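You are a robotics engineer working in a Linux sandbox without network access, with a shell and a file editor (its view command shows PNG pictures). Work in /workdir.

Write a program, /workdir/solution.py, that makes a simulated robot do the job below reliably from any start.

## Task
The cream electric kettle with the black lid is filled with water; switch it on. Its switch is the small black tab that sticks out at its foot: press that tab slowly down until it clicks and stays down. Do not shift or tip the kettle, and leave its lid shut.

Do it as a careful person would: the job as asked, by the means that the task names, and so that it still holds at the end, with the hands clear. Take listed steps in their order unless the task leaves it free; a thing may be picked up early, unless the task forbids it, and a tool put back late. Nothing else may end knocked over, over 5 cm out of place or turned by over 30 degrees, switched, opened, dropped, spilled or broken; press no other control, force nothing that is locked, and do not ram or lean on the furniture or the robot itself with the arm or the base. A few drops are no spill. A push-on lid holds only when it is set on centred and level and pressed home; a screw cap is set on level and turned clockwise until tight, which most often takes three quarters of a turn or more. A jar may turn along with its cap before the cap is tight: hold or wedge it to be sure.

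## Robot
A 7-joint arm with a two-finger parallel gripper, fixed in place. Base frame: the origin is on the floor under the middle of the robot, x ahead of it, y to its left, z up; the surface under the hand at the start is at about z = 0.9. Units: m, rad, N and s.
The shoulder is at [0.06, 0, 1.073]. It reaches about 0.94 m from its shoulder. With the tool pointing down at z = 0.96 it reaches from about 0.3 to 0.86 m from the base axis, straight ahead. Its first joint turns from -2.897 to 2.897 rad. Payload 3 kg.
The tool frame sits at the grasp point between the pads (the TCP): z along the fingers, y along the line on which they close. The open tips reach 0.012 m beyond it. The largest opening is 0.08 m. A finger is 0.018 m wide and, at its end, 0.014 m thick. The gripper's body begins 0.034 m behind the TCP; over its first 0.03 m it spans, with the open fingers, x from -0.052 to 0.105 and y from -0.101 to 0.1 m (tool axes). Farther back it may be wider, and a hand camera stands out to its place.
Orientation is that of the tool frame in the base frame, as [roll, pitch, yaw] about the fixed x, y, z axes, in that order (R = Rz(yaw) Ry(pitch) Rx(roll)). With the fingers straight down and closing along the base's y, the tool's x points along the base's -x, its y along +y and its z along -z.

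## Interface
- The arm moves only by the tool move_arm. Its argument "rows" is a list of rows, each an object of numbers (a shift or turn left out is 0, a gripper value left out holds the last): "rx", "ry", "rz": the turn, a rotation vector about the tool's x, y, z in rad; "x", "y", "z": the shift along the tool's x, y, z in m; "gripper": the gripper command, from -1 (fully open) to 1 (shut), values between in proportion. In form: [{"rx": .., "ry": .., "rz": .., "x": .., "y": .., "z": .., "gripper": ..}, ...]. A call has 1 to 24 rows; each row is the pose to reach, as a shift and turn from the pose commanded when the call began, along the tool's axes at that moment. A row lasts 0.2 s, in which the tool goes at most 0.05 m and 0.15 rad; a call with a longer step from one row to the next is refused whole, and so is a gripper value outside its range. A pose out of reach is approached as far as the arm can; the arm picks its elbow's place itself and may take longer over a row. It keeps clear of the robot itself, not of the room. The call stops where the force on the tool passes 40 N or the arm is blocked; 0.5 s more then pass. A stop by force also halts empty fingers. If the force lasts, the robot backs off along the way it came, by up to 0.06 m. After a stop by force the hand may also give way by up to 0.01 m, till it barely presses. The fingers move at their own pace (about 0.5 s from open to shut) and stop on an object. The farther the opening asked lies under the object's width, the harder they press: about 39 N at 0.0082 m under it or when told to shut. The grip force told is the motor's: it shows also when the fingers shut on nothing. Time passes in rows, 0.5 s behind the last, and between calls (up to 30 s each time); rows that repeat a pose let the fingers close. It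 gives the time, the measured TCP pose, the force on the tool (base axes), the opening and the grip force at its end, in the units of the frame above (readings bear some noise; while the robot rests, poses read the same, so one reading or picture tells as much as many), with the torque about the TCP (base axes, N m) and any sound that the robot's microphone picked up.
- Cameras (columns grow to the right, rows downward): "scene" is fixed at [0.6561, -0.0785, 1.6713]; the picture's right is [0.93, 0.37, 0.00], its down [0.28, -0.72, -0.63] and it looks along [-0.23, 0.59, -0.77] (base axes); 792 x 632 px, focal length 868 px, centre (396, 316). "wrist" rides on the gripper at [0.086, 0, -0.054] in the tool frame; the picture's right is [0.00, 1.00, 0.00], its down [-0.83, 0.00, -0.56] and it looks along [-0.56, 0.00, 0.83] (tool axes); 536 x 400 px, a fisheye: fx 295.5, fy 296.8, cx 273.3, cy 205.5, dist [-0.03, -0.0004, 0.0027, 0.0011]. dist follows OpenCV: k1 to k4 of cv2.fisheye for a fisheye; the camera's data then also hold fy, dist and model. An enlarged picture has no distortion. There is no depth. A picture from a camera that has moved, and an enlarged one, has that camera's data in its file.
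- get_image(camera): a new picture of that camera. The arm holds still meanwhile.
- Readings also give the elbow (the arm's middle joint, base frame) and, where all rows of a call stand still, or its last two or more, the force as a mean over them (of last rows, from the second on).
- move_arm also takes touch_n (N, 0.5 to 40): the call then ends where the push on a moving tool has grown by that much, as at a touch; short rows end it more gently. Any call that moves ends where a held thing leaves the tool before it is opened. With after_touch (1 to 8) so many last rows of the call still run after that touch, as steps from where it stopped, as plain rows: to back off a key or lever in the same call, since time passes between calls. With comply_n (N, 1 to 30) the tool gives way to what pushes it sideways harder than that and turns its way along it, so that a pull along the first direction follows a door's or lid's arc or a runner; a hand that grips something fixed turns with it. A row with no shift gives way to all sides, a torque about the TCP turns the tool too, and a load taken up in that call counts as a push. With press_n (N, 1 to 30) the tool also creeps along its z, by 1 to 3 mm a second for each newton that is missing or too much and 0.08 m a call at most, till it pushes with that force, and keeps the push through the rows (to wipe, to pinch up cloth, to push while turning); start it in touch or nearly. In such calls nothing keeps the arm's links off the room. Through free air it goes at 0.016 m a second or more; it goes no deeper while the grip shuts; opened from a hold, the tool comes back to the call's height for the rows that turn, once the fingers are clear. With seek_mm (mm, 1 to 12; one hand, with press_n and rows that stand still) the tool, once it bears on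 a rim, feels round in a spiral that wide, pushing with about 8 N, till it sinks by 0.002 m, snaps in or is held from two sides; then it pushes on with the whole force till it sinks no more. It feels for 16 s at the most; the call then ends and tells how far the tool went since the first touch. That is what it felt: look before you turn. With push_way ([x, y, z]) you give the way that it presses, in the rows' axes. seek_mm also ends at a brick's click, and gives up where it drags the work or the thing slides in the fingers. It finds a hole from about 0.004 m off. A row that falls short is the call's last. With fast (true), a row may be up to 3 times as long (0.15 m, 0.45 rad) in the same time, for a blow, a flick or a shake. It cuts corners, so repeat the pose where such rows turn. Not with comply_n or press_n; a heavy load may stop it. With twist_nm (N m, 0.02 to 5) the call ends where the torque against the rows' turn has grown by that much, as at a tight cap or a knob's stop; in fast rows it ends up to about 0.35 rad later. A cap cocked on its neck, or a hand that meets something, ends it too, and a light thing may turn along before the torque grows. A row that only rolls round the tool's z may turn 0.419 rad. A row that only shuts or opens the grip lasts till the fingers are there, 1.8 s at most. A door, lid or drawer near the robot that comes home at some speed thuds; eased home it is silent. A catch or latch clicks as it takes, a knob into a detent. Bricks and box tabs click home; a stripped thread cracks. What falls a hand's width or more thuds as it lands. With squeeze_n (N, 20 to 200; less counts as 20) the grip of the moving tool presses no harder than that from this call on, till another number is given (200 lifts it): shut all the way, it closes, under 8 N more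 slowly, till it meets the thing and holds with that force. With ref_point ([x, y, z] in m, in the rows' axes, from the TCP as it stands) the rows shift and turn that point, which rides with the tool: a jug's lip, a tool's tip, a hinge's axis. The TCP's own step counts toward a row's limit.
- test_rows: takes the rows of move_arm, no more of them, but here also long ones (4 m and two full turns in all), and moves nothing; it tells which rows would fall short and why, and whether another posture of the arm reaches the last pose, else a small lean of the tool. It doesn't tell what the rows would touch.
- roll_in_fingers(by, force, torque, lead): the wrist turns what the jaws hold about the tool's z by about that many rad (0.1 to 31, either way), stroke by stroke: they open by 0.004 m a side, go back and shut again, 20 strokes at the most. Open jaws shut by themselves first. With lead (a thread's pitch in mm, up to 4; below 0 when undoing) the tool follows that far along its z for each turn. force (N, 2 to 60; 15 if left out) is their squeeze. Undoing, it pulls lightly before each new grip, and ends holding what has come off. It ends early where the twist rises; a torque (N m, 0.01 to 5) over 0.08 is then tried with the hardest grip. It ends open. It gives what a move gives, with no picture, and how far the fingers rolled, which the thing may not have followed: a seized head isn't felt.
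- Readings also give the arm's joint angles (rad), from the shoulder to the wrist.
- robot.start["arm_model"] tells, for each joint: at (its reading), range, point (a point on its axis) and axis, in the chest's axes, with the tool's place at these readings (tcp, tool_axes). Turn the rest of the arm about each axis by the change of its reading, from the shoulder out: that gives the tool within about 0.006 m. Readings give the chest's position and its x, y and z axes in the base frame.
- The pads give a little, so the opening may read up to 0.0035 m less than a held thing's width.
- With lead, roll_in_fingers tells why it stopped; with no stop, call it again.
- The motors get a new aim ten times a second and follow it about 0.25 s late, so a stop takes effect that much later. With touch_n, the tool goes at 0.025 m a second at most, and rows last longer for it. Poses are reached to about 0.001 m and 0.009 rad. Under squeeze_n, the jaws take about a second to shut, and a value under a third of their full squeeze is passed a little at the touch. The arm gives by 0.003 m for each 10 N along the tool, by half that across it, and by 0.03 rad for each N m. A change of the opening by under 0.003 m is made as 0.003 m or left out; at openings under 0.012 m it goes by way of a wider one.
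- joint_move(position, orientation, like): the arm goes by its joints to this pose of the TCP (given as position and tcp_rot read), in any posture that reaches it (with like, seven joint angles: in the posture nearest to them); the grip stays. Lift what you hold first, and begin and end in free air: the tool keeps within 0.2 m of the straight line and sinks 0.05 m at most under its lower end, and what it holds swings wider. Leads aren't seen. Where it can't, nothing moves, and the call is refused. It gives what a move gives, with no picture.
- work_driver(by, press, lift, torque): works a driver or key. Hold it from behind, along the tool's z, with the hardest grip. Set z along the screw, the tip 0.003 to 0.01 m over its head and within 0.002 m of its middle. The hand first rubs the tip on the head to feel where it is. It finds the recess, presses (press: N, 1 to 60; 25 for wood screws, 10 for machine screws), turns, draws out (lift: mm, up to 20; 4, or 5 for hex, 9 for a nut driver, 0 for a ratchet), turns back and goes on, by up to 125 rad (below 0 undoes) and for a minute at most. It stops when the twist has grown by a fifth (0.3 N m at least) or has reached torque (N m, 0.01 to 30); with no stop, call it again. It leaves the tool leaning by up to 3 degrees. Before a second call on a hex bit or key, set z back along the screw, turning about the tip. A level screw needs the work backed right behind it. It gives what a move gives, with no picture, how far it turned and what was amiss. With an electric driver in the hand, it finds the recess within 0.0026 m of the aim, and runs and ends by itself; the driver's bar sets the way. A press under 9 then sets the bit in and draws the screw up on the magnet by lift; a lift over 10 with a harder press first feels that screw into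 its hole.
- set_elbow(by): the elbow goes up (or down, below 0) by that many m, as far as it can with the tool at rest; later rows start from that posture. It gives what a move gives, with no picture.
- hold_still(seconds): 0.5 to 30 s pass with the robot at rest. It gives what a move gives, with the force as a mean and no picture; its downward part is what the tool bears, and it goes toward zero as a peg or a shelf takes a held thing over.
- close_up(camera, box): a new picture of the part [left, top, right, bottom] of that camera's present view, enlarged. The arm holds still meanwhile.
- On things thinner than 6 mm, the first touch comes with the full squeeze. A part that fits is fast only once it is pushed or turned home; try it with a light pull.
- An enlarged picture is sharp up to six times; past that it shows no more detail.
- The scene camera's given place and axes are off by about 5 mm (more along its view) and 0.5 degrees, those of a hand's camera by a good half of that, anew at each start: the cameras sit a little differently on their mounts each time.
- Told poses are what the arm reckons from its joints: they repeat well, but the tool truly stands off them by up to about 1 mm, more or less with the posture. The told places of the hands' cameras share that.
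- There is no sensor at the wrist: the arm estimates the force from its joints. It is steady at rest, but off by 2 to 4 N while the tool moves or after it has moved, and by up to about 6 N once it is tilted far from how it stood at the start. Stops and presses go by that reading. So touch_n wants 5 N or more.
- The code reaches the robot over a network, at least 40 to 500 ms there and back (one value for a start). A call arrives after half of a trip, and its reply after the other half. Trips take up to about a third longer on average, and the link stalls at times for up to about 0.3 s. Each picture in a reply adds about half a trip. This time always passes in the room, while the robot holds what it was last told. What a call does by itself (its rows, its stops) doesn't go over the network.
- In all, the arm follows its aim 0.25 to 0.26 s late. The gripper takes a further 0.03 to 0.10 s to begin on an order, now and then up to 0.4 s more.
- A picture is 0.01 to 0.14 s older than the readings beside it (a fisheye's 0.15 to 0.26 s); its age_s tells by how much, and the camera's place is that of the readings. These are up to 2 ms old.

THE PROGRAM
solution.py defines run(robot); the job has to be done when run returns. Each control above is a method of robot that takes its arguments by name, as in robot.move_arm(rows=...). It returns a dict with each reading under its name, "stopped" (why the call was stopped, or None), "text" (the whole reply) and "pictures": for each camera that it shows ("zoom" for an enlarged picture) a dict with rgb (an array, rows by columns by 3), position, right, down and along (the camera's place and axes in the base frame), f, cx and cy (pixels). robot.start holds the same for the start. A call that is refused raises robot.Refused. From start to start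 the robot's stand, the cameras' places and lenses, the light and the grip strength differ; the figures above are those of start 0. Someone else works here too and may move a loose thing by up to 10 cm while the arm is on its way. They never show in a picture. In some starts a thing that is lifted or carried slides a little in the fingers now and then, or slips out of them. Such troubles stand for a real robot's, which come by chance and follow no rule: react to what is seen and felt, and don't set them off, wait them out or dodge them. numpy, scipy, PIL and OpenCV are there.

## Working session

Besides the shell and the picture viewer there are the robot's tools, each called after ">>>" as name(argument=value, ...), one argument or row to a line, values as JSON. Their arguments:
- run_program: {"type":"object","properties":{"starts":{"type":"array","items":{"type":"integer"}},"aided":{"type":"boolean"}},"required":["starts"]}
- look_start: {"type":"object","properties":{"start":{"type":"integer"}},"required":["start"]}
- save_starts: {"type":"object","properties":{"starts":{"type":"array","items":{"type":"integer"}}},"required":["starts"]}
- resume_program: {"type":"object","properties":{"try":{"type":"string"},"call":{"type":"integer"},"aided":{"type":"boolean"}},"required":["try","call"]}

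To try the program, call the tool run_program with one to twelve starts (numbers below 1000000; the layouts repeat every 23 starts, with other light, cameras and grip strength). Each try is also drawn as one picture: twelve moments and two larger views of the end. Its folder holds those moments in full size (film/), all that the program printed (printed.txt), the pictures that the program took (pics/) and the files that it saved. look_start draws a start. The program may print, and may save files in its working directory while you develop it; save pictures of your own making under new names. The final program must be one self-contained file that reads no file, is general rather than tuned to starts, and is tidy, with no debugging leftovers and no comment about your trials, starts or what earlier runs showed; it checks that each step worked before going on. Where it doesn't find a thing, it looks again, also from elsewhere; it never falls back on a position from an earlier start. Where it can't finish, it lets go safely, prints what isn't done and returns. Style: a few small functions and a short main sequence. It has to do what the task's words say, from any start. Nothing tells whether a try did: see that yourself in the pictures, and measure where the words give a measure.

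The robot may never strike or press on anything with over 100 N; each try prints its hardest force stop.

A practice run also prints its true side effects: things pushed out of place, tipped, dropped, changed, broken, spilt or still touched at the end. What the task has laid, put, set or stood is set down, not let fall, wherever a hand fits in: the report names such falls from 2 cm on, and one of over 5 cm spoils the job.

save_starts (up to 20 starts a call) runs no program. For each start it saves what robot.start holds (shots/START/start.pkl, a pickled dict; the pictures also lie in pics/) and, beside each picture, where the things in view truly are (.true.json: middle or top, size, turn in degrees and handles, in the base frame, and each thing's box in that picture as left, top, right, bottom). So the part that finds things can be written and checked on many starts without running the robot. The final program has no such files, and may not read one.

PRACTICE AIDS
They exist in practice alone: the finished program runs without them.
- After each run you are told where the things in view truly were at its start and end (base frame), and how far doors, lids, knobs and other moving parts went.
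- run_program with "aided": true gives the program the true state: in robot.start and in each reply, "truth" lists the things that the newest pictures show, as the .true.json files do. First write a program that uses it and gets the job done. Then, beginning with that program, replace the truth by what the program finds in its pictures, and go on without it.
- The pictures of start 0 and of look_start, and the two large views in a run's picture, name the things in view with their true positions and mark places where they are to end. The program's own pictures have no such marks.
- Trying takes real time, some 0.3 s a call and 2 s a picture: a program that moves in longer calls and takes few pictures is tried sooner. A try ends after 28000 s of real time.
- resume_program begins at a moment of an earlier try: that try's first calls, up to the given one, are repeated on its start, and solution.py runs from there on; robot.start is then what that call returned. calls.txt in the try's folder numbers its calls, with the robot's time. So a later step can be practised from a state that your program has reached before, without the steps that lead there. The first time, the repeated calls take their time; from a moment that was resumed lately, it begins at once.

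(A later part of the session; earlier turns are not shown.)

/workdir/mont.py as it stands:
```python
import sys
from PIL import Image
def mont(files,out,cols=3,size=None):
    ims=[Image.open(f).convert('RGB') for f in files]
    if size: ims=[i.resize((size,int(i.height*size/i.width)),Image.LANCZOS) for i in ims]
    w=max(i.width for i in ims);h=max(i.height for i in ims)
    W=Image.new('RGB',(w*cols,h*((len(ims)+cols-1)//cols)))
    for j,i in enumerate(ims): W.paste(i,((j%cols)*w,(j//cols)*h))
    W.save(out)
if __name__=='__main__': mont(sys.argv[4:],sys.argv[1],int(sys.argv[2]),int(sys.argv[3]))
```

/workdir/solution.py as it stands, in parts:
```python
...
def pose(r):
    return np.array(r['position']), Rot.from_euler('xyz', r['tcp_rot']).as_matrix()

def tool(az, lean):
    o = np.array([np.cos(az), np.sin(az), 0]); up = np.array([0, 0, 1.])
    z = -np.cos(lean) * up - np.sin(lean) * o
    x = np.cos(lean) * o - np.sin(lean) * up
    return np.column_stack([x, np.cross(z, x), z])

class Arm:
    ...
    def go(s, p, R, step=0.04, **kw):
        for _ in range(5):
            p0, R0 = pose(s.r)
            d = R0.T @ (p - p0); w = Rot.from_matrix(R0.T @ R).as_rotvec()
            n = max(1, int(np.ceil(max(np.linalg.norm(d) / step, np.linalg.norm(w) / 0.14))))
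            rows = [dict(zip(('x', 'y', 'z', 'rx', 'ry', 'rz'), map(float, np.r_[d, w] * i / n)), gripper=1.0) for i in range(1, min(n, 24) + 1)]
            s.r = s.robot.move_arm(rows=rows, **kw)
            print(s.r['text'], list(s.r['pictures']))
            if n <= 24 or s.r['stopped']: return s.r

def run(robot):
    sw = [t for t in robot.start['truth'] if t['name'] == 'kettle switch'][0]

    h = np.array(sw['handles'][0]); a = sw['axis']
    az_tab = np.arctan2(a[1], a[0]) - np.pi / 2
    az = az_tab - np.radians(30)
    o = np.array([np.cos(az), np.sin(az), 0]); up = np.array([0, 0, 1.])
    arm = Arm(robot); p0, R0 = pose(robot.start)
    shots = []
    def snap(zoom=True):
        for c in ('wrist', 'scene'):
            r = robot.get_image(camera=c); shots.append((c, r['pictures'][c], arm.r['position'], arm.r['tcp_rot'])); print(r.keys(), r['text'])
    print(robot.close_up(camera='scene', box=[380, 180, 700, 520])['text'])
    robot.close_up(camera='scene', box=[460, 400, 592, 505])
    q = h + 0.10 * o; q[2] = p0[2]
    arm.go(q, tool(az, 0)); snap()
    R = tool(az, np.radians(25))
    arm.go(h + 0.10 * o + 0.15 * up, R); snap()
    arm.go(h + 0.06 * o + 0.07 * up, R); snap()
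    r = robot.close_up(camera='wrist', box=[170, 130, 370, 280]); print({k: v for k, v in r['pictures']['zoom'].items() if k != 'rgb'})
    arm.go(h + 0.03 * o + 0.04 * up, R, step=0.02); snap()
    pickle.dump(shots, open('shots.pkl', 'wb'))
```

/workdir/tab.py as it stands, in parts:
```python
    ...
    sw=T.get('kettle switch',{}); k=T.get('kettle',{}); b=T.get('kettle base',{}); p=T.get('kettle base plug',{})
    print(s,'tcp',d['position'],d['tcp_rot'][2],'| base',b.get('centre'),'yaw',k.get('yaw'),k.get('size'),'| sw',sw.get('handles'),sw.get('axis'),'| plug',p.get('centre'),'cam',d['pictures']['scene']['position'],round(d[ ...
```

View /tmp/a.png

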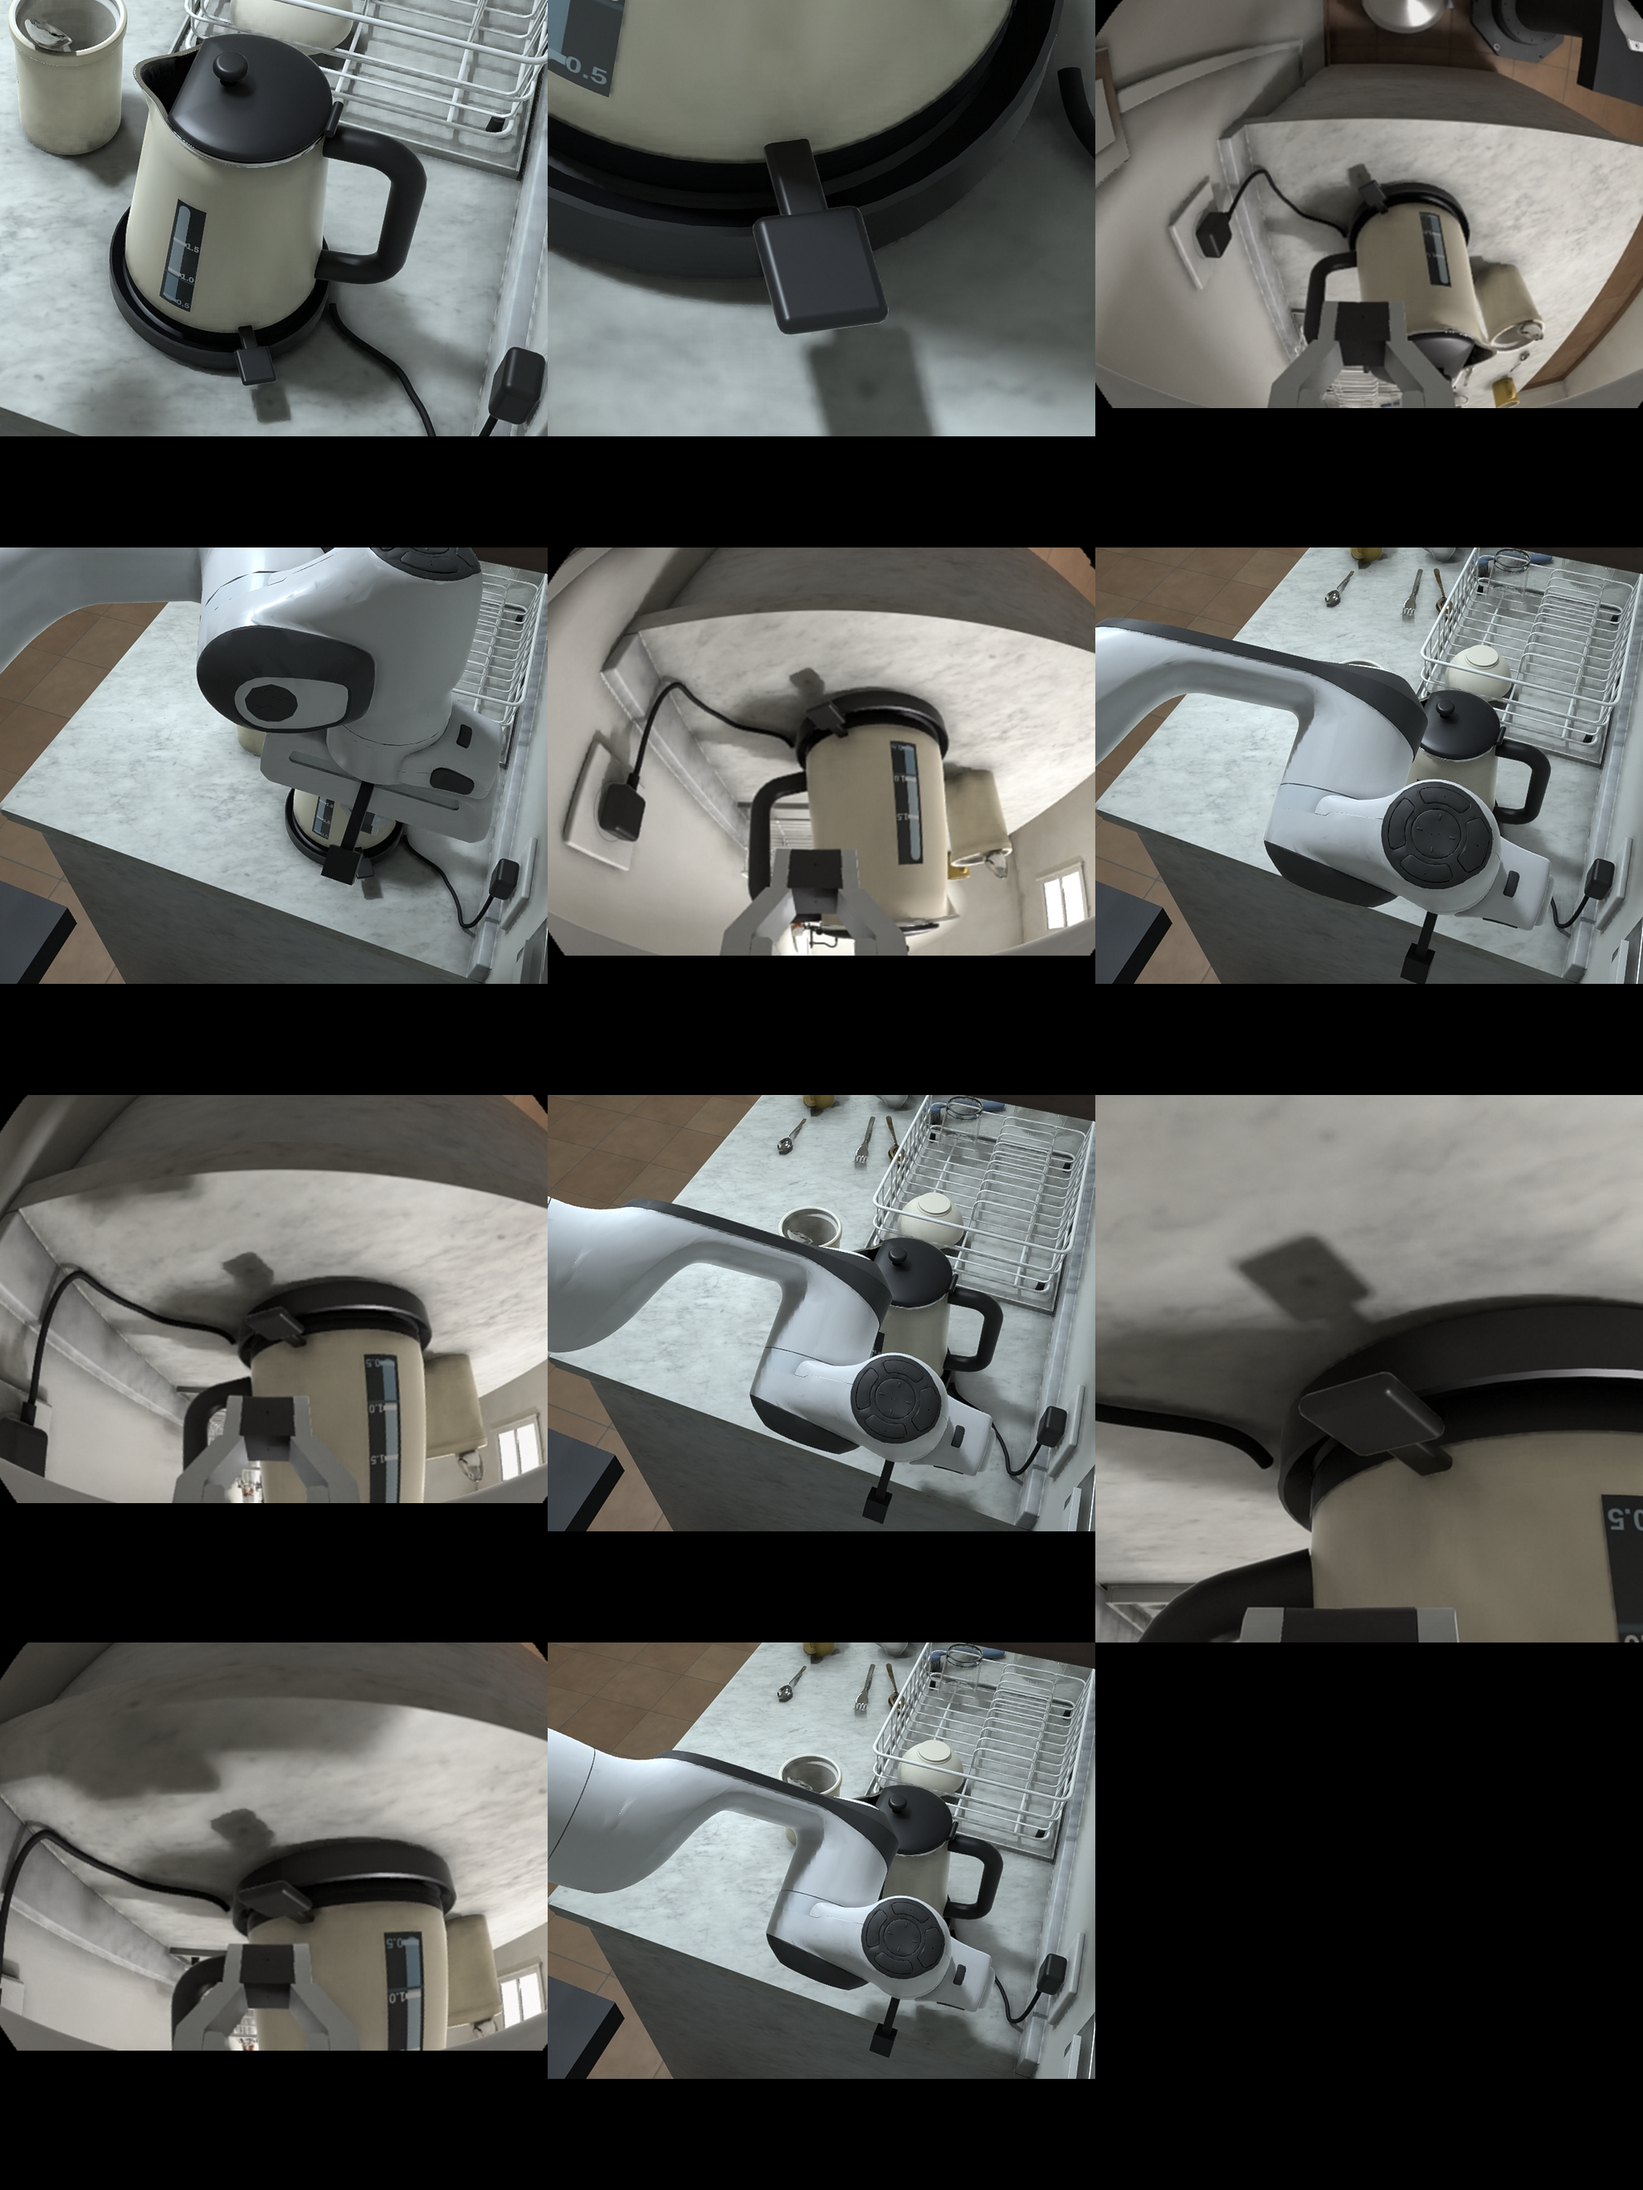

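```bash
cd /workdir; cat > geo.py <<'E'
import numpy as np, pickle, json, cv2
from PIL import Image
def project(cam,P):
    d=np.asarray(P)-cam['position']; x=d@np.array(cam['right']); y=d@np.array(cam['down']); z=d@np.array(cam['along'])
    if 'dist' in cam:
        r=np.hypot(x,y)+1e-9; t=np.arctan2(r,z); k=cam['dist']; s=t*(1+k[0]*t**2+k[1]*t**4+k[2]*t**6+k[3]*t**8)/r
        return np.stack([cam['cx']+cam['f']*x*s,cam['cy']+cam['fy']*y*s],-1)
    return np.stack([cam['cx']+cam['f']*x/z,cam['cy']+cam['f']*y/z],-1)
def load(p):
    c=json.load(open(p+'.json')); c={k:(np.array(v) if isinstance(v,list) else v) for k,v in c.items()}; c['rgb']=np.array(Image.open(p+'.png').convert('RGB')); return c
def ortho(cam,o,u,v,ru,rv,res=0.0003,grid=0.01):
    a=np.arange(ru[0],ru[1],res); b=np.arange(rv[1],rv[0],-res)
    P=np.array(o)+a[None,:,None]*np.array(u)+b[:,None,None]*np.array(v)
    uv=project(cam,P).astype(np.float32)
    im=cv2.remap(cam['rgb'],uv[...,0],uv[...,1],cv2.INTER_CUBIC)
    im=(255*(im/255.)**0.6).astype(np.uint8)
    ov=im.copy()
    for g in np.arange(np.ceil(ru[0]/grid),ru[1]/grid):
        x=int(round((g*grid-ru[0])/res)); cv2.line(ov,(x,0),(x,im.shape[0]),(255,0,0),1); cv2.putText(im,'%d'%round(g*grid*1000),(x+1,10),0,0.33,(255,255,0))
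    for g in np.arange(np.ceil(rv[0]/grid),rv[1]/grid):
        y=int(round((rv[1]-g*grid)/res)); cv2.line(ov,(0,y),(im.shape[1],y),(255,0,0),1); cv2.putText(im,'%d'%round(g*grid*1000),(1,y-1),0,0.33,(255,255,0))
    return cv2.addWeighted(im,0.75,ov,0.25,0)
E
python3 - <<'E'
from geo import *
ims=[]
for s in (0,11,16,10):
    d=pickle.load(open(f'shots/{s}/start.pkl','rb'))
    ims.append(ortho(d['pictures']['scene'],np.array(d['position'])+[0.052,0,0],[0,1,0],[0,0,1],(-0.07,0.07),(-0.01,0.15)))
Image.fromarray(np.hstack(ims)).save('/tmp/a.png')
c=load('runs/004_start0/pics/002_zoom')
a=np.radians(-60); r=np.array([np.cos(a),np.sin(a),0]); t=np.array([-np.sin(a),np.cos(a),0])
i1=ortho(c,[0.56,0.45,0.942],t,-r,(-0.04,0.04),(-0.145,-0.06),res=0.00012,grid=0.005)
c=load('runs/004_start0/pics/012_zoom')
i2=ortho(c,[0.56,0.45,0.942],t,-r,(-0.04,0.04),(-0.145,-0.06),res=0.00012,grid=0.005)
Image.fromarray(np.hstack([i1,i2])).save('/tmp/b.png')
E
```

```text
(no output)
```

View /tmp/a.png

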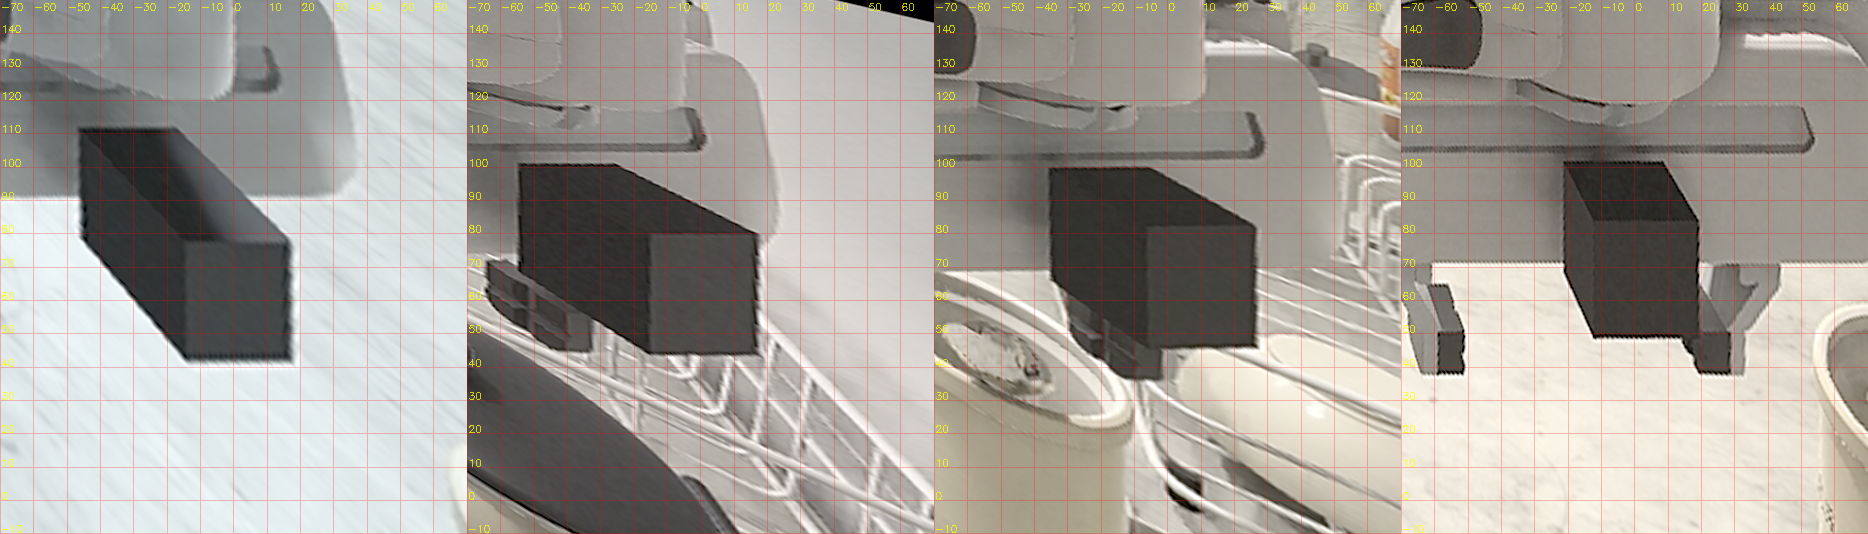

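View /tmp/b.png

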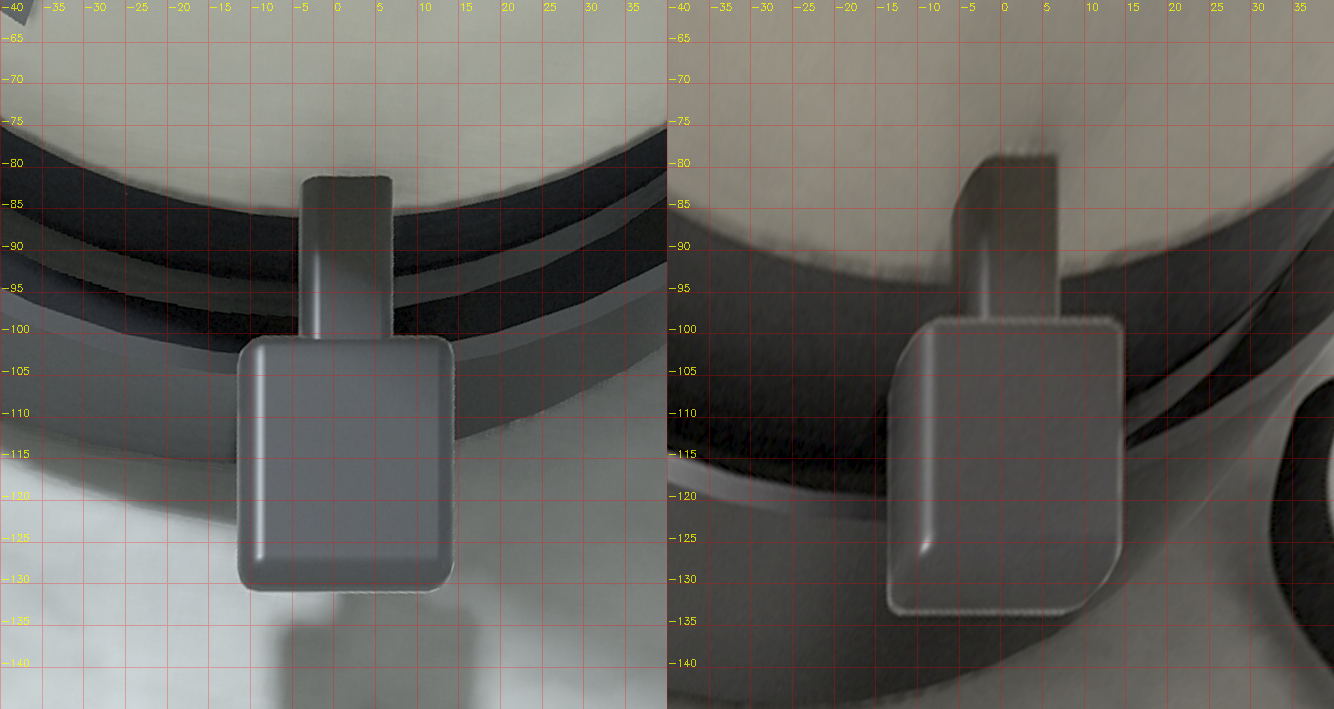

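```bash
cd /workdir; python3 - <<'E'
s=open('solution.py').read()
s=s[:s.index('def run(robot)')].replace("            print(s.r['text'], list(s.r['pictures']))\n","            print({k: v for k, v in s.r.items() if k in ('clock','position','ft_force','stopped') or k not in s.robot.start})\n")
s+='''def run(robot):
    sw = [t for t in robot.start['truth'] if t['name'] == 'kettle switch'][0]
    h = np.array(sw['handles'][0]); a = sw['axis']
    az_tab = np.arctan2(a[1], a[0]) - np.pi / 2
    az = az_tab - np.radians(30)
    o = np.array([np.cos(az), np.sin(az), 0]); up = np.array([0, 0, 1.])
    arm = Arm(robot); p0, R0 = pose(robot.start)
    def snap():
        r = robot.get_image(camera='wrist'); c = r['pictures']['wrist']
        print([(t['name'], t.get('now'), t['centre']) for t in r['truth'] if t['name'] in ('kettle', 'kettle switch')])
        d = h - c['position']; x, y, z = d @ c['right'], d @ c['down'], d @ c['along']
        rr = np.hypot(x, y); t = np.arctan2(rr, z); u = c['cx'] + c['f'] * t * x / rr; v = c['cy'] + c['f'] * t * y / rr
        w = 0.08 * c['f'] / np.linalg.norm(d)
        robot.close_up(camera='wrist', box=[int(max(0, u - w)), int(max(0, v - w * .75)), int(min(535, u + w)), int(min(399, v + w * .75))])
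    q = h + 0.06 * o; q[2] = p0[2]
    arm.go(q, tool(az, 0))
    arm.go(h + 0.02 * o + 0.26 * up, tool(az, 0)); snap()
    R = tool(az, np.radians(30))
    arm.go(h + 0.05 * o + 0.20 * up, R); snap()
    arm.go(h + 0.03 * o + 0.10 * up, R); snap()
    arm.go(h + 0.03 * up, R, step=0.015); snap()
    for dz in np.arange(0.018, -0.004, -0.0015):
        r = arm.go(h + dz * up, R, touch_n=15)
        print(round(dz, 4), [l for l in r['text'].split('\\n') if not l.startswith(('chest', 'elbow', 'joint', 'grip', 'finger', 'tcp'))])
        if r['stopped'] or r['ft_force'][2] > 12: break
    snap()
    arm.go(h + 0.03 * up, R, step=0.01); snap()
    arm.go(h + 0.03 * o + 0.10 * up, R); snap()
    arm.go(h + 0.05 * o + 0.20 * up, R); snap()
    arm.go(h + 0.02 * o + 0.26 * up, tool(az, 0)); snap()
    print(robot.hold_still(seconds=20)['text']); snap()
    robot.get_image(camera='scene')
'''
s=s.replace("or k not in s.robot.start}","or k not in s.robot.start and 'allow' not in k}")
open('solution.py','w').write(s)
E
```

```text
(no output)
```

>>> run_program(
  starts=[2],
  aided=true,
)

```text
start 2: the program ran to its end; ended at 64 s after 44 calls; force stops 1, the hardest at 40 N; side effects: none; picture: runs/005_start2/film.png
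truly, at the start (base frame, m): kettle switch middle [0.256, 0.685, 0.938], turned to -0.0 degrees (shut 0.0, open 14.0); spoon middle [-0.054, 0.662, 0.992], turned -45.0 degrees; kettle lid middle [0.15, 0.717, 1.115], turned to -0.0 degrees (shut 0.0, open 82.0); utensil crock middle [-0.06, 0.668, 0.965], turned -45.0 degrees; kettle middle [0.17, 0.736, 1.014], turned 45.0 degrees
truly, at the end (base frame, m): kettle switch middle [0.255, 0.686, 0.928], turned to 14.0 degrees (shut 0.0, open 14.0); kettle lid middle [0.15, 0.717, 1.115], turned to -0.0 degrees (shut 0.0, open 82.0); kettle base plug middle [0.387, 0.798, 1.04], turned -45.0 degrees; kettle middle [0.17, 0.737, 1.014], turned 45.0 degrees; kettle base cord middle [0.328, 0.787, 0.926]; kettle base middle [0.15, 0.713, 0.911], turned -45.0 degrees; spoon middle [-0.054, 0.662, 0.992], turned -45.0 degrees; utensil crock middle [-0.06, 0.668, 0.965], turned -45.0 degrees
truly, parts that move: kettle switch turns from 0 (shut) to 14 (open) degrees: -0 at the start, -0 to 14 on the way, 14 at the end; kettle lid turns from 0 (shut) to 82 (open) degrees: -0 at the start, -0 to -0 on the way, -0 at the end; dishwasher wall switch turns from -7 (shut) to 7 (open) degrees: 7 at the start, 7 to 7 on the way, 7 at the end
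st at 40 N']
{'stopped': None, 'clock': 30.2, 'position': [0.2608, 0.6843, 0.945], 'ft_force': [-1.0, 0.0, 12.7], 'hardest press of base, trunk or arm so far': '48 N', 'stops so far': '2, the hardest at 40 N'}
-0.0 ['clock: 30.2', 'position: [0.2608, 0.6843, 0.945]', 'ft_force: [-1.0, 0.0, 12.7]', 'ft_torque: [-0.28, 0.29, 0.08]', 'hardest press of base, trunk or arm so far: 48 N', 'stops so far: 2, the hardest at 40 N']
[('kettle switch', 14.0, [0.255, 0.686, 0.928]), ('kettle', None, [0.171, 0.736, 1.014])]
{'stopped': None, 'clock': 32.6, 'position': [0.2611, 0.6834, 0.966], 'ft_force': [1.5, 2.6, 0.0], 'hardest press of base, trunk or arm so far': '48 N', 'stops so far': '2, the hardest at 40 N'}
[('kettle switch', 14.0, [0.255, 0.686, 0.928]), ('kettle', None, [0.17, 0.737, 1.014])]
{'stopped': None, 'clock': 35.2, 'position': [0.2829, 0.6625, 1.0407], 'ft_force': [0.3, 3.4, 0.1], 'hardest press of base, trunk or arm so far': '48 N', 'stops so far': '2, the hardest at 40 N'}
[('kettle switch', 14.0, [0.255, 0.686, 0.928]), ('kettle', None, [0.17, 0.737, 1.014])]
{'stopped': None, 'clock': 37.7, 'position': [0.2963, 0.6486, 1.143], 'ft_force': [1.1, 2.5, -0.8], 'hardest press of base, trunk or arm so far': '48 N', 'stops so far': '2, the hardest at 40 N'}
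[('kettle switch', 14.0, [0.255, 0.686, 0.928]), ('kettle', None, [0.17, 0.737, 1.014])]
{'stopped': 'stopped in row 4: the arm was blocked; the commanded pose is now the measured one', 'clock': 40.5, 'position': [0.2837, 0.6641, 1.1922], 'ft_force': [-0.3, 1.2, 0.3], 'the wrist leant on something, up to 33 N': '', 'hardest press of base, trunk or arm so far': '48 N', 'stops so far': '3, the hardest at 40 N', 'stopped in row 4': 'the arm was blocked; the commanded pose is now the measured one'}
[('kettle switch', 14.0, [0.255, 0.686, 0.928]), ('kettle', None, [0.17, 0.737, 1.014])]
clock: 62.4
position: [0.2838, 0.6641, 1.1922]
tcp_rot: [3.139, 0.089, -0.791]
ft_force: [-0.6, 1.4, 0.3]
mean force: [-0.79, 1.53, 0.3]
ft_torque: [-0.1, -0.17, -0.09]
grip_width: 0.0
finger_force: 0.1
joint angles: [1.072, 0.497, 0.229, 1.082, -0.03, 1.531, -1.08]
elbow: [0.15, 0.2031, 1.312]
the wrist leant on something, up to 12 N
chest position: [0.0002, -0.0006, 1.073]
chest axes: [[1.0, 0.0, -0.0002], [0.0, 1.0, 0.0006], [0.0002, -0.0006, 1.0]]
hardest press of base, trunk or arm so far: 48 N
stops so far: 3, the hardest at 40 N
[('kettle switch', 14.0, [0.255, 0.686, 0.928]), ('kettle', None, [0.17, 0.737, 1.014])]
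```

```bash
cd /workdir; cat runs/005_start2/printed.txt | cut -c1-420; cat runs/005_start2/calls.txt | cut -c1-150 | head -20
```

```text
{'stopped': 'stopped in row 16: the arm was blocked; the commanded pose is now the measured one', 'clock': 5.0, 'position': [0.2467, 0.5949, 1.2234], 'ft_force': [1.0, -0.2, -0.8], 'the wrist leant on something, up to 106 N': '', 'hardest press of base, trunk or arm so far': '48 N', 'stops so far': 1, 'stopped in row 16': 'the arm was blocked; the commanded pose is now the measured one'}
{'stopped': 'stopped in row 2: the force on the tool passed its limit at 40 N (the readings are from after the stop); the commanded pose is now the measured one', 'clock': 6.2, 'position': [0.252, 0.6073, 1.2199], 'ft_force': [0.0, 0.6, 0.7], 'the wrist leant on something, up to 57 N': '', 'hardest press of base, trunk or arm so far': '48 N', 'stops so far': '2, the hardest at 40 N', 'stopped in row 2': 'the force on
[('kettle switch', -0.0, [0.256, 0.685, 0.938]), ('kettle', None, [0.17, 0.736, 1.014])]
{'stopped': None, 'clock': 9.3, 'position': [0.2968, 0.6484, 1.1428], 'ft_force': [0.1, 1.5, 0.9], 'hardest press of base, trunk or arm so far': '48 N', 'stops so far': '2, the hardest at 40 N'}
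[('kettle switch', -0.0, [0.256, 0.685, 0.938]), ('kettle', None, [0.17, 0.736, 1.014])]
{'stopped': None, 'clock': 11.9, 'position': [0.2806, 0.6626, 1.0419], 'ft_force': [0.6, 2.2, 0.0], 'hardest press of base, trunk or arm so far': '48 N', 'stops so far': '2, the hardest at 40 N'}
[('kettle switch', -0.0, [0.256, 0.685, 0.938]), ('kettle', None, [0.17, 0.736, 1.014])]
{'stopped': None, 'clock': 15.0, 'position': [0.2604, 0.6841, 0.9723], 'ft_force': [0.0, 1.0, 0.5], 'hardest press of base, trunk or arm so far': '48 N', 'stops so far': '2, the hardest at 40 N'}
[('kettle switch', -0.0, [0.256, 0.685, 0.938]), ('kettle', None, [0.17, 0.736, 1.014])]
{'stopped': None, 'clock': 17.4, 'position': [0.2615, 0.6839, 0.9602], 'ft_force': [0.0, 1.6, 0.4], 'hardest press of base, trunk or arm so far': '48 N', 'stops so far': '2, the hardest at 40 N'}
0.018 ['clock: 17.4', 'position: [0.2615, 0.6839, 0.9602]', 'ft_force: [0.0, 1.6, 0.4]', 'ft_torque: [-0.09, 0.04, 0.02]', 'hardest press of base, trunk or arm so far: 48 N', 'stops so far: 2, the hardest at 40 N']
{'stopped': None, 'clock': 18.5, 'position': [0.2612, 0.6841, 0.9588], 'ft_force': [0.4, 1.3, 0.5], 'hardest press of base, trunk or arm so far': '48 N', 'stops so far': '2, the hardest at 40 N'}
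0.0165 ['clock: 18.5', 'position: [0.2612, 0.6841, 0.9588]', 'ft_force: [0.4, 1.3, 0.5]', 'ft_torque: [-0.04, 0.12, 0.01]', 'hardest press of base, trunk or arm so far: 48 N', 'stops so far: 2, the hardest at 40 N']
{'stopped': None, 'clock': 19.6, 'position': [0.261, 0.6842, 0.9567], 'ft_force': [0.7, 1.0, 0.4], 'hardest press of base, trunk or arm so far': '48 N', 'stops so far': '2, the hardest at 40 N'}
0.015 ['clock: 19.6', 'position: [0.261, 0.6842, 0.9567]', 'ft_force: [0.7, 1.0, 0.4]', 'ft_torque: [-0.05, 0.17, 0.02]', 'hardest press of base, trunk or arm so far: 48 N', 'stops so far: 2, the hardest at 40 N']
{'stopped': None, 'clock': 20.7, 'position': [0.2614, 0.6839, 0.956], 'ft_force': [0.4, 1.5, 1.2], 'hardest press of base, trunk or arm so far': '48 N', 'stops so far': '2, the hardest at 40 N'}
0.0135 ['clock: 20.7', 'position: [0.2614, 0.6839, 0.956]', 'ft_force: [0.4, 1.5, 1.2]', 'ft_torque: [-0.11, 0.14, 0.01]', 'hardest press of base, trunk or arm so far: 48 N', 'stops so far: 2, the hardest at 40 N']
{'stopped': None, 'clock': 21.7, 'position': [0.261, 0.6837, 0.9539], 'ft_force': [0.5, 0.4, 2.0], 'hardest press of base, trunk or arm so far': '48 N', 'stops so far': '2, the hardest at 40 N'}
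0.012 ['clock: 21.7', 'position: [0.261, 0.6837, 0.9539]', 'ft_force: [0.5, 0.4, 2.0]', 'ft_torque: [-0.2, 0.25, 0.03]', 'hardest press of base, trunk or arm so far: 48 N', 'stops so far: 2, the hardest at 40 N']
{'stopped': None, 'clock': 22.8, 'position': [0.2605, 0.6842, 0.9521], 'ft_force': [0.7, 1.0, 0.8], 'hardest press of base, trunk or arm so far': '48 N', 'stops so far': '2, the hardest at 40 N'}
0.0105 ['clock: 22.8', 'position: [0.2605, 0.6842, 0.9521]', 'ft_force: [0.7, 1.0, 0.8]', 'ft_torque: [-0.12, 0.35, -0.05]', 'hardest press of base, trunk or arm so far: 48 N', 'stops so far: 2, the hardest at 40 N']
{'stopped': None, 'clock': 23.8, 'position': [0.261, 0.6846, 0.9506], 'ft_force': [-0.2, 1.1, 0.1], 'heard': 'click', 'hardest press of base, trunk or arm so far': '48 N', 'stops so far': '2, the hardest at 40 N'}
0.009 ['clock: 23.8', 'position: [0.261, 0.6846, 0.9506]', 'ft_force: [-0.2, 1.1, 0.1]', 'ft_torque: [-0.12, 0.17, -0.13]', 'heard: click', 'hardest press of base, trunk or arm so far: 48 N', 'stops so far: 2, the hardest at 40 N']
{'stopped': None, 'clock': 24.9, 'position': [0.2612, 0.6831, 0.9502], 'ft_force': [-0.5, 1.4, 0.5], 'hardest press of base, trunk or arm so far': '48 N', 'stops so far': '2, the hardest at 40 N'}
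0.0075 ['clock: 24.9', 'position: [0.2612, 0.6831, 0.9502]', 'ft_force: [-0.5, 1.4, 0.5]', 'ft_torque: [-0.1, 0.11, -0.07]', 'hardest press of base, trunk or arm so far: 48 N', 'stops so far: 2, the hardest at 40 N']
{'stopped': None, 'clock': 26.0, 'position': [0.261, 0.685, 0.9476], 'ft_force': [-0.1, 1.5, 0.1], 'hardest press of base, trunk or arm so far': '48 N', 'stops so far': '2, the hardest at 40 N'}
0.006 ['clock: 26.0', 'position: [0.261, 0.685, 0.9476]', 'ft_force: [-0.1, 1.5, 0.1]', 'ft_torque: [0.04, 0.05, -0.01]', 'hardest press of base, trunk or arm so far: 48 N', 'stops so far: 2, the hardest at 40 N']
{'stopped': None, 'clock': 27.0, 'position': [0.2611, 0.6837, 0.9465], 'ft_force': [0.1, 1.9, 0.7], 'hardest press of base, trunk or arm so far': '48 N', 'stops so far': '2, the hardest at 40 N'}
0.0045 ['clock: 27.0', 'position: [0.2611, 0.6837, 0.9465]', 'ft_force: [0.1, 1.9, 0.7]', 'ft_torque: [-0.13, 0.08, 0.04]', 'hardest press of base, trunk or arm so far: 48 N', 'stops so far: 2, the hardest at 40 N']
{'stopped': None, 'clock': 28.1, 'position': [0.2611, 0.6838, 0.9462], 'ft_force': [0.0, 2.3, 2.1], 'hardest press of base, trunk or arm so far': '48 N', 'stops so far': '2, the hardest at 40 N'}
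0.003 ['clock: 28.1', 'position: [0.2611, 0.6838, 0.9462]', 'ft_force: [0.0, 2.3, 2.1]', 'ft_torque: [-0.24, 0.14, 0.03]', 'hardest press of base, trunk or arm so far: 48 N', 'stops so far: 2, the hardest at 40 N']
{'stopped': None, 'clock': 29.1, 'position': [0.2608, 0.684, 0.9455], 'ft_force': [0.1, 1.6, 6.3], 'hardest press of base, trunk or arm so far': '48 N', 'stops so far': '2, the hardest at 40 N'}
0.0015 ['clock: 29.1', 'position: [0.2608, 0.684, 0.9455]', 'ft_force: [0.1, 1.6, 6.3]', 'ft_torque: [-0.26, 0.23, 0.08]', 'hardest press of base, trunk or arm so far: 48 N', 'stops so far: 2, the hardest at 40 N']
{'stopped': None, 'clock': 30.2, 'position': [0.2608, 0.6843, 0.945], 'ft_force': [-1.0, 0.0, 12.7], 'hardest press of base, trunk or arm so far': '48 N', 'stops so far': '2, the hardest at 40 N'}
-0.0 ['clock: 30.2', 'position: [0.2608, 0.6843, 0.945]', 'ft_force: [-1.0, 0.0, 12.7]', 'ft_torque: [-0.28, 0.29, 0.08]', 'hardest press of base, trunk or arm so far: 48 N', 'stops so far: 2, the hardest at 40 N']
[('kettle switch', 14.0, [0.255, 0.686, 0.928]), ('kettle', None, [0.171, 0.736, 1.014])]
{'stopped': None, 'clock': 32.6, 'position': [0.2611, 0.6834, 0.966], 'ft_force': [1.5, 2.6, 0.0], 'hardest press of base, trunk or arm so far': '48 N', 'stops so far': '2, the hardest at 40 N'}
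[('kettle switch', 14.0, [0.255, 0.686, 0.928]), ('kettle', None, [0.17, 0.737, 1.014])]
{'stopped': None, 'clock': 35.2, 'position': [0.2829, 0.6625, 1.0407], 'ft_force': [0.3, 3.4, 0.1], 'hardest press of base, trunk or arm so far': '48 N', 'stops so far': '2, the hardest at 40 N'}
[('kettle switch', 14.0, [0.255, 0.686, 0.928]), ('kettle', None, [0.17, 0.737, 1.014])]
{'stopped': None, 'clock': 37.7, 'position': [0.2963, 0.6486, 1.143], 'ft_force': [1.1, 2.5, -0.8], 'hardest press of base, trunk or arm so far': '48 N', 'stops so far': '2, the hardest at 40 N'}
[('kettle switch', 14.0, [0.255, 0.686, 0.928]), ('kettle', None, [0.17, 0.737, 1.014])]
{'stopped': 'stopped in row 4: the arm was blocked; the commanded pose is now the measured one', 'clock': 40.5, 'position': [0.2837, 0.6641, 1.1922], 'ft_force': [-0.3, 1.2, 0.3], 'the wrist leant on something, up to 33 N': '', 'hardest press of base, trunk or arm so far': '48 N', 'stops so far': '3, the hardest at 40 N', 'stopped in row 4': 'the arm was blocked; the commanded pose is now the measured one'}
[('kettle switch', 14.0, [0.255, 0.686, 0.928]), ('kettle', None, [0.17, 0.737, 1.014])]
clock: 62.4
position: [0.2838, 0.6641, 1.1922]
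tcp_rot: [3.139, 0.089, -0.791]
ft_force: [-0.6, 1.4, 0.3]
mean force: [-0.79, 1.53, 0.3]
ft_torque: [-0.1, -0.17, -0.09]
grip_width: 0.0
finger_force: 0.1
joint angles: [1.072, 0.497, 0.229, 1.082, -0.03, 1.531, -1.08]
elbow: [0.15, 0.2031, 1.312]
the wrist leant on something, up to 12 N
chest position: [0.0002, -0.0006, 1.073]
chest axes: [[1.0, 0.0, -0.0002], [0.0, 1.0, 0.0006], [0.0002, -0.0006, 1.0]]
hardest press of base, trunk or arm so far: 48 N
stops so far: 3, the hardest at 40 N
[('kettle switch', 14.0, [0.255, 0.686, 0.928]), ('kettle', None, [0.17, 0.737, 1.014])]
1 5.0 s move_arm
2 6.2 s move_arm
3 6.5 s get_image
4 7.0 s close_up
5 9.3 s move_arm
6 9.7 s get_image
7 10.2 s close_up
8 11.9 s move_arm
9 12.3 s get_image
10 12.8 s close_up
11 15.0 s move_arm
12 15.4 s get_image
13 15.9 s close_up
14 17.4 s move_arm
15 18.5 s move_arm
16 19.6 s move_arm
17 20.7 s move_arm
18 21.7 s move_arm
19 22.8 s move_arm
20 23.8 s move_arm
```

View /workdir/runs/005_start2/film.png

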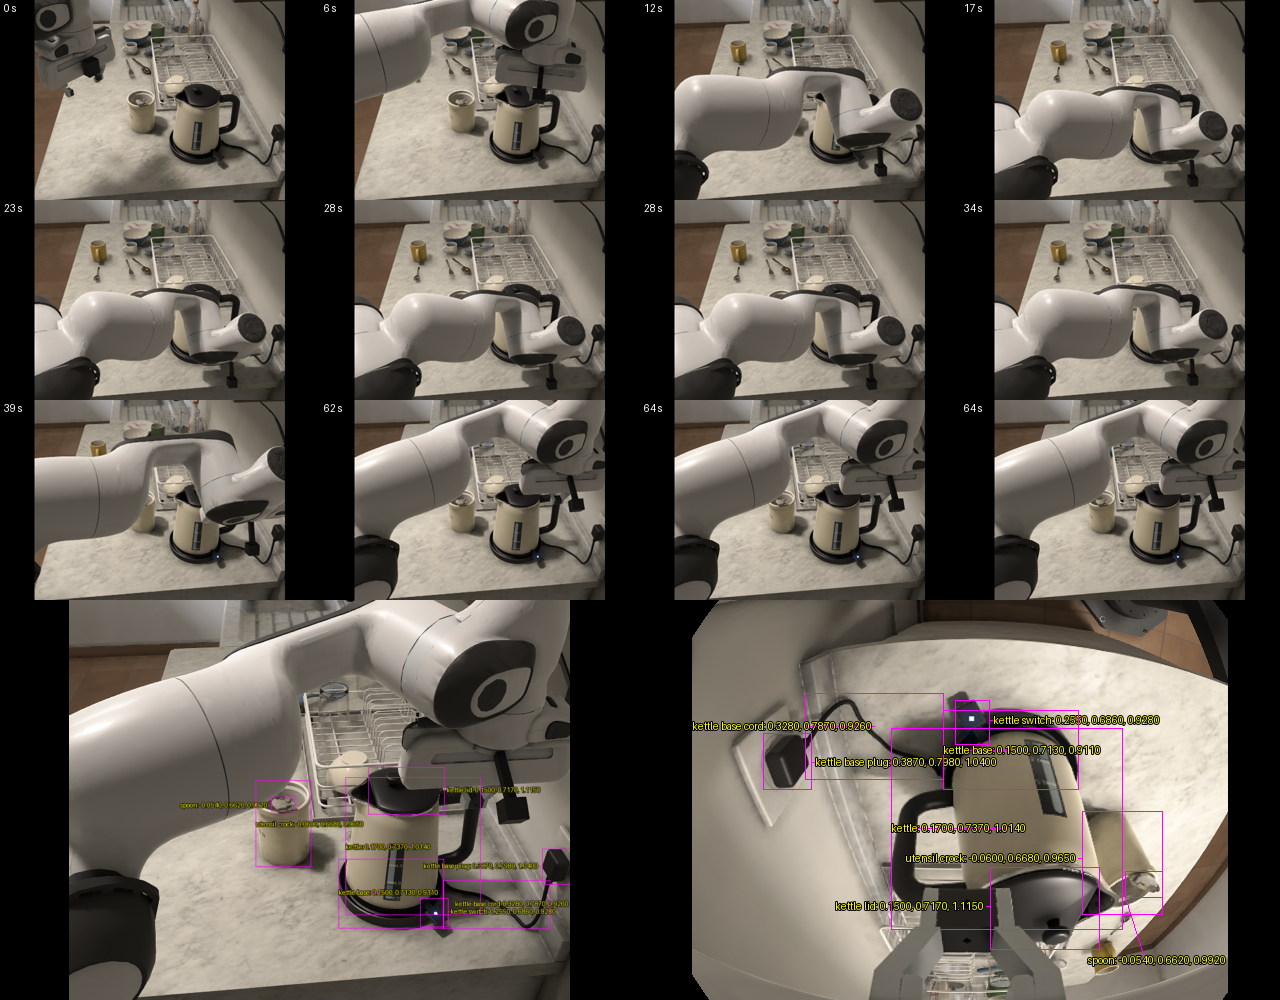

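```bash
cd /workdir; python3 mont.py /tmp/a.png 3 792 shots/{23,36,39,27,30,19}/pics/000_scene.png; python3 mont.py /tmp/b.png 4 480 $(ls runs/005_start2/pics/*.png | grep -v 000_)
```

```text
(no output)
```

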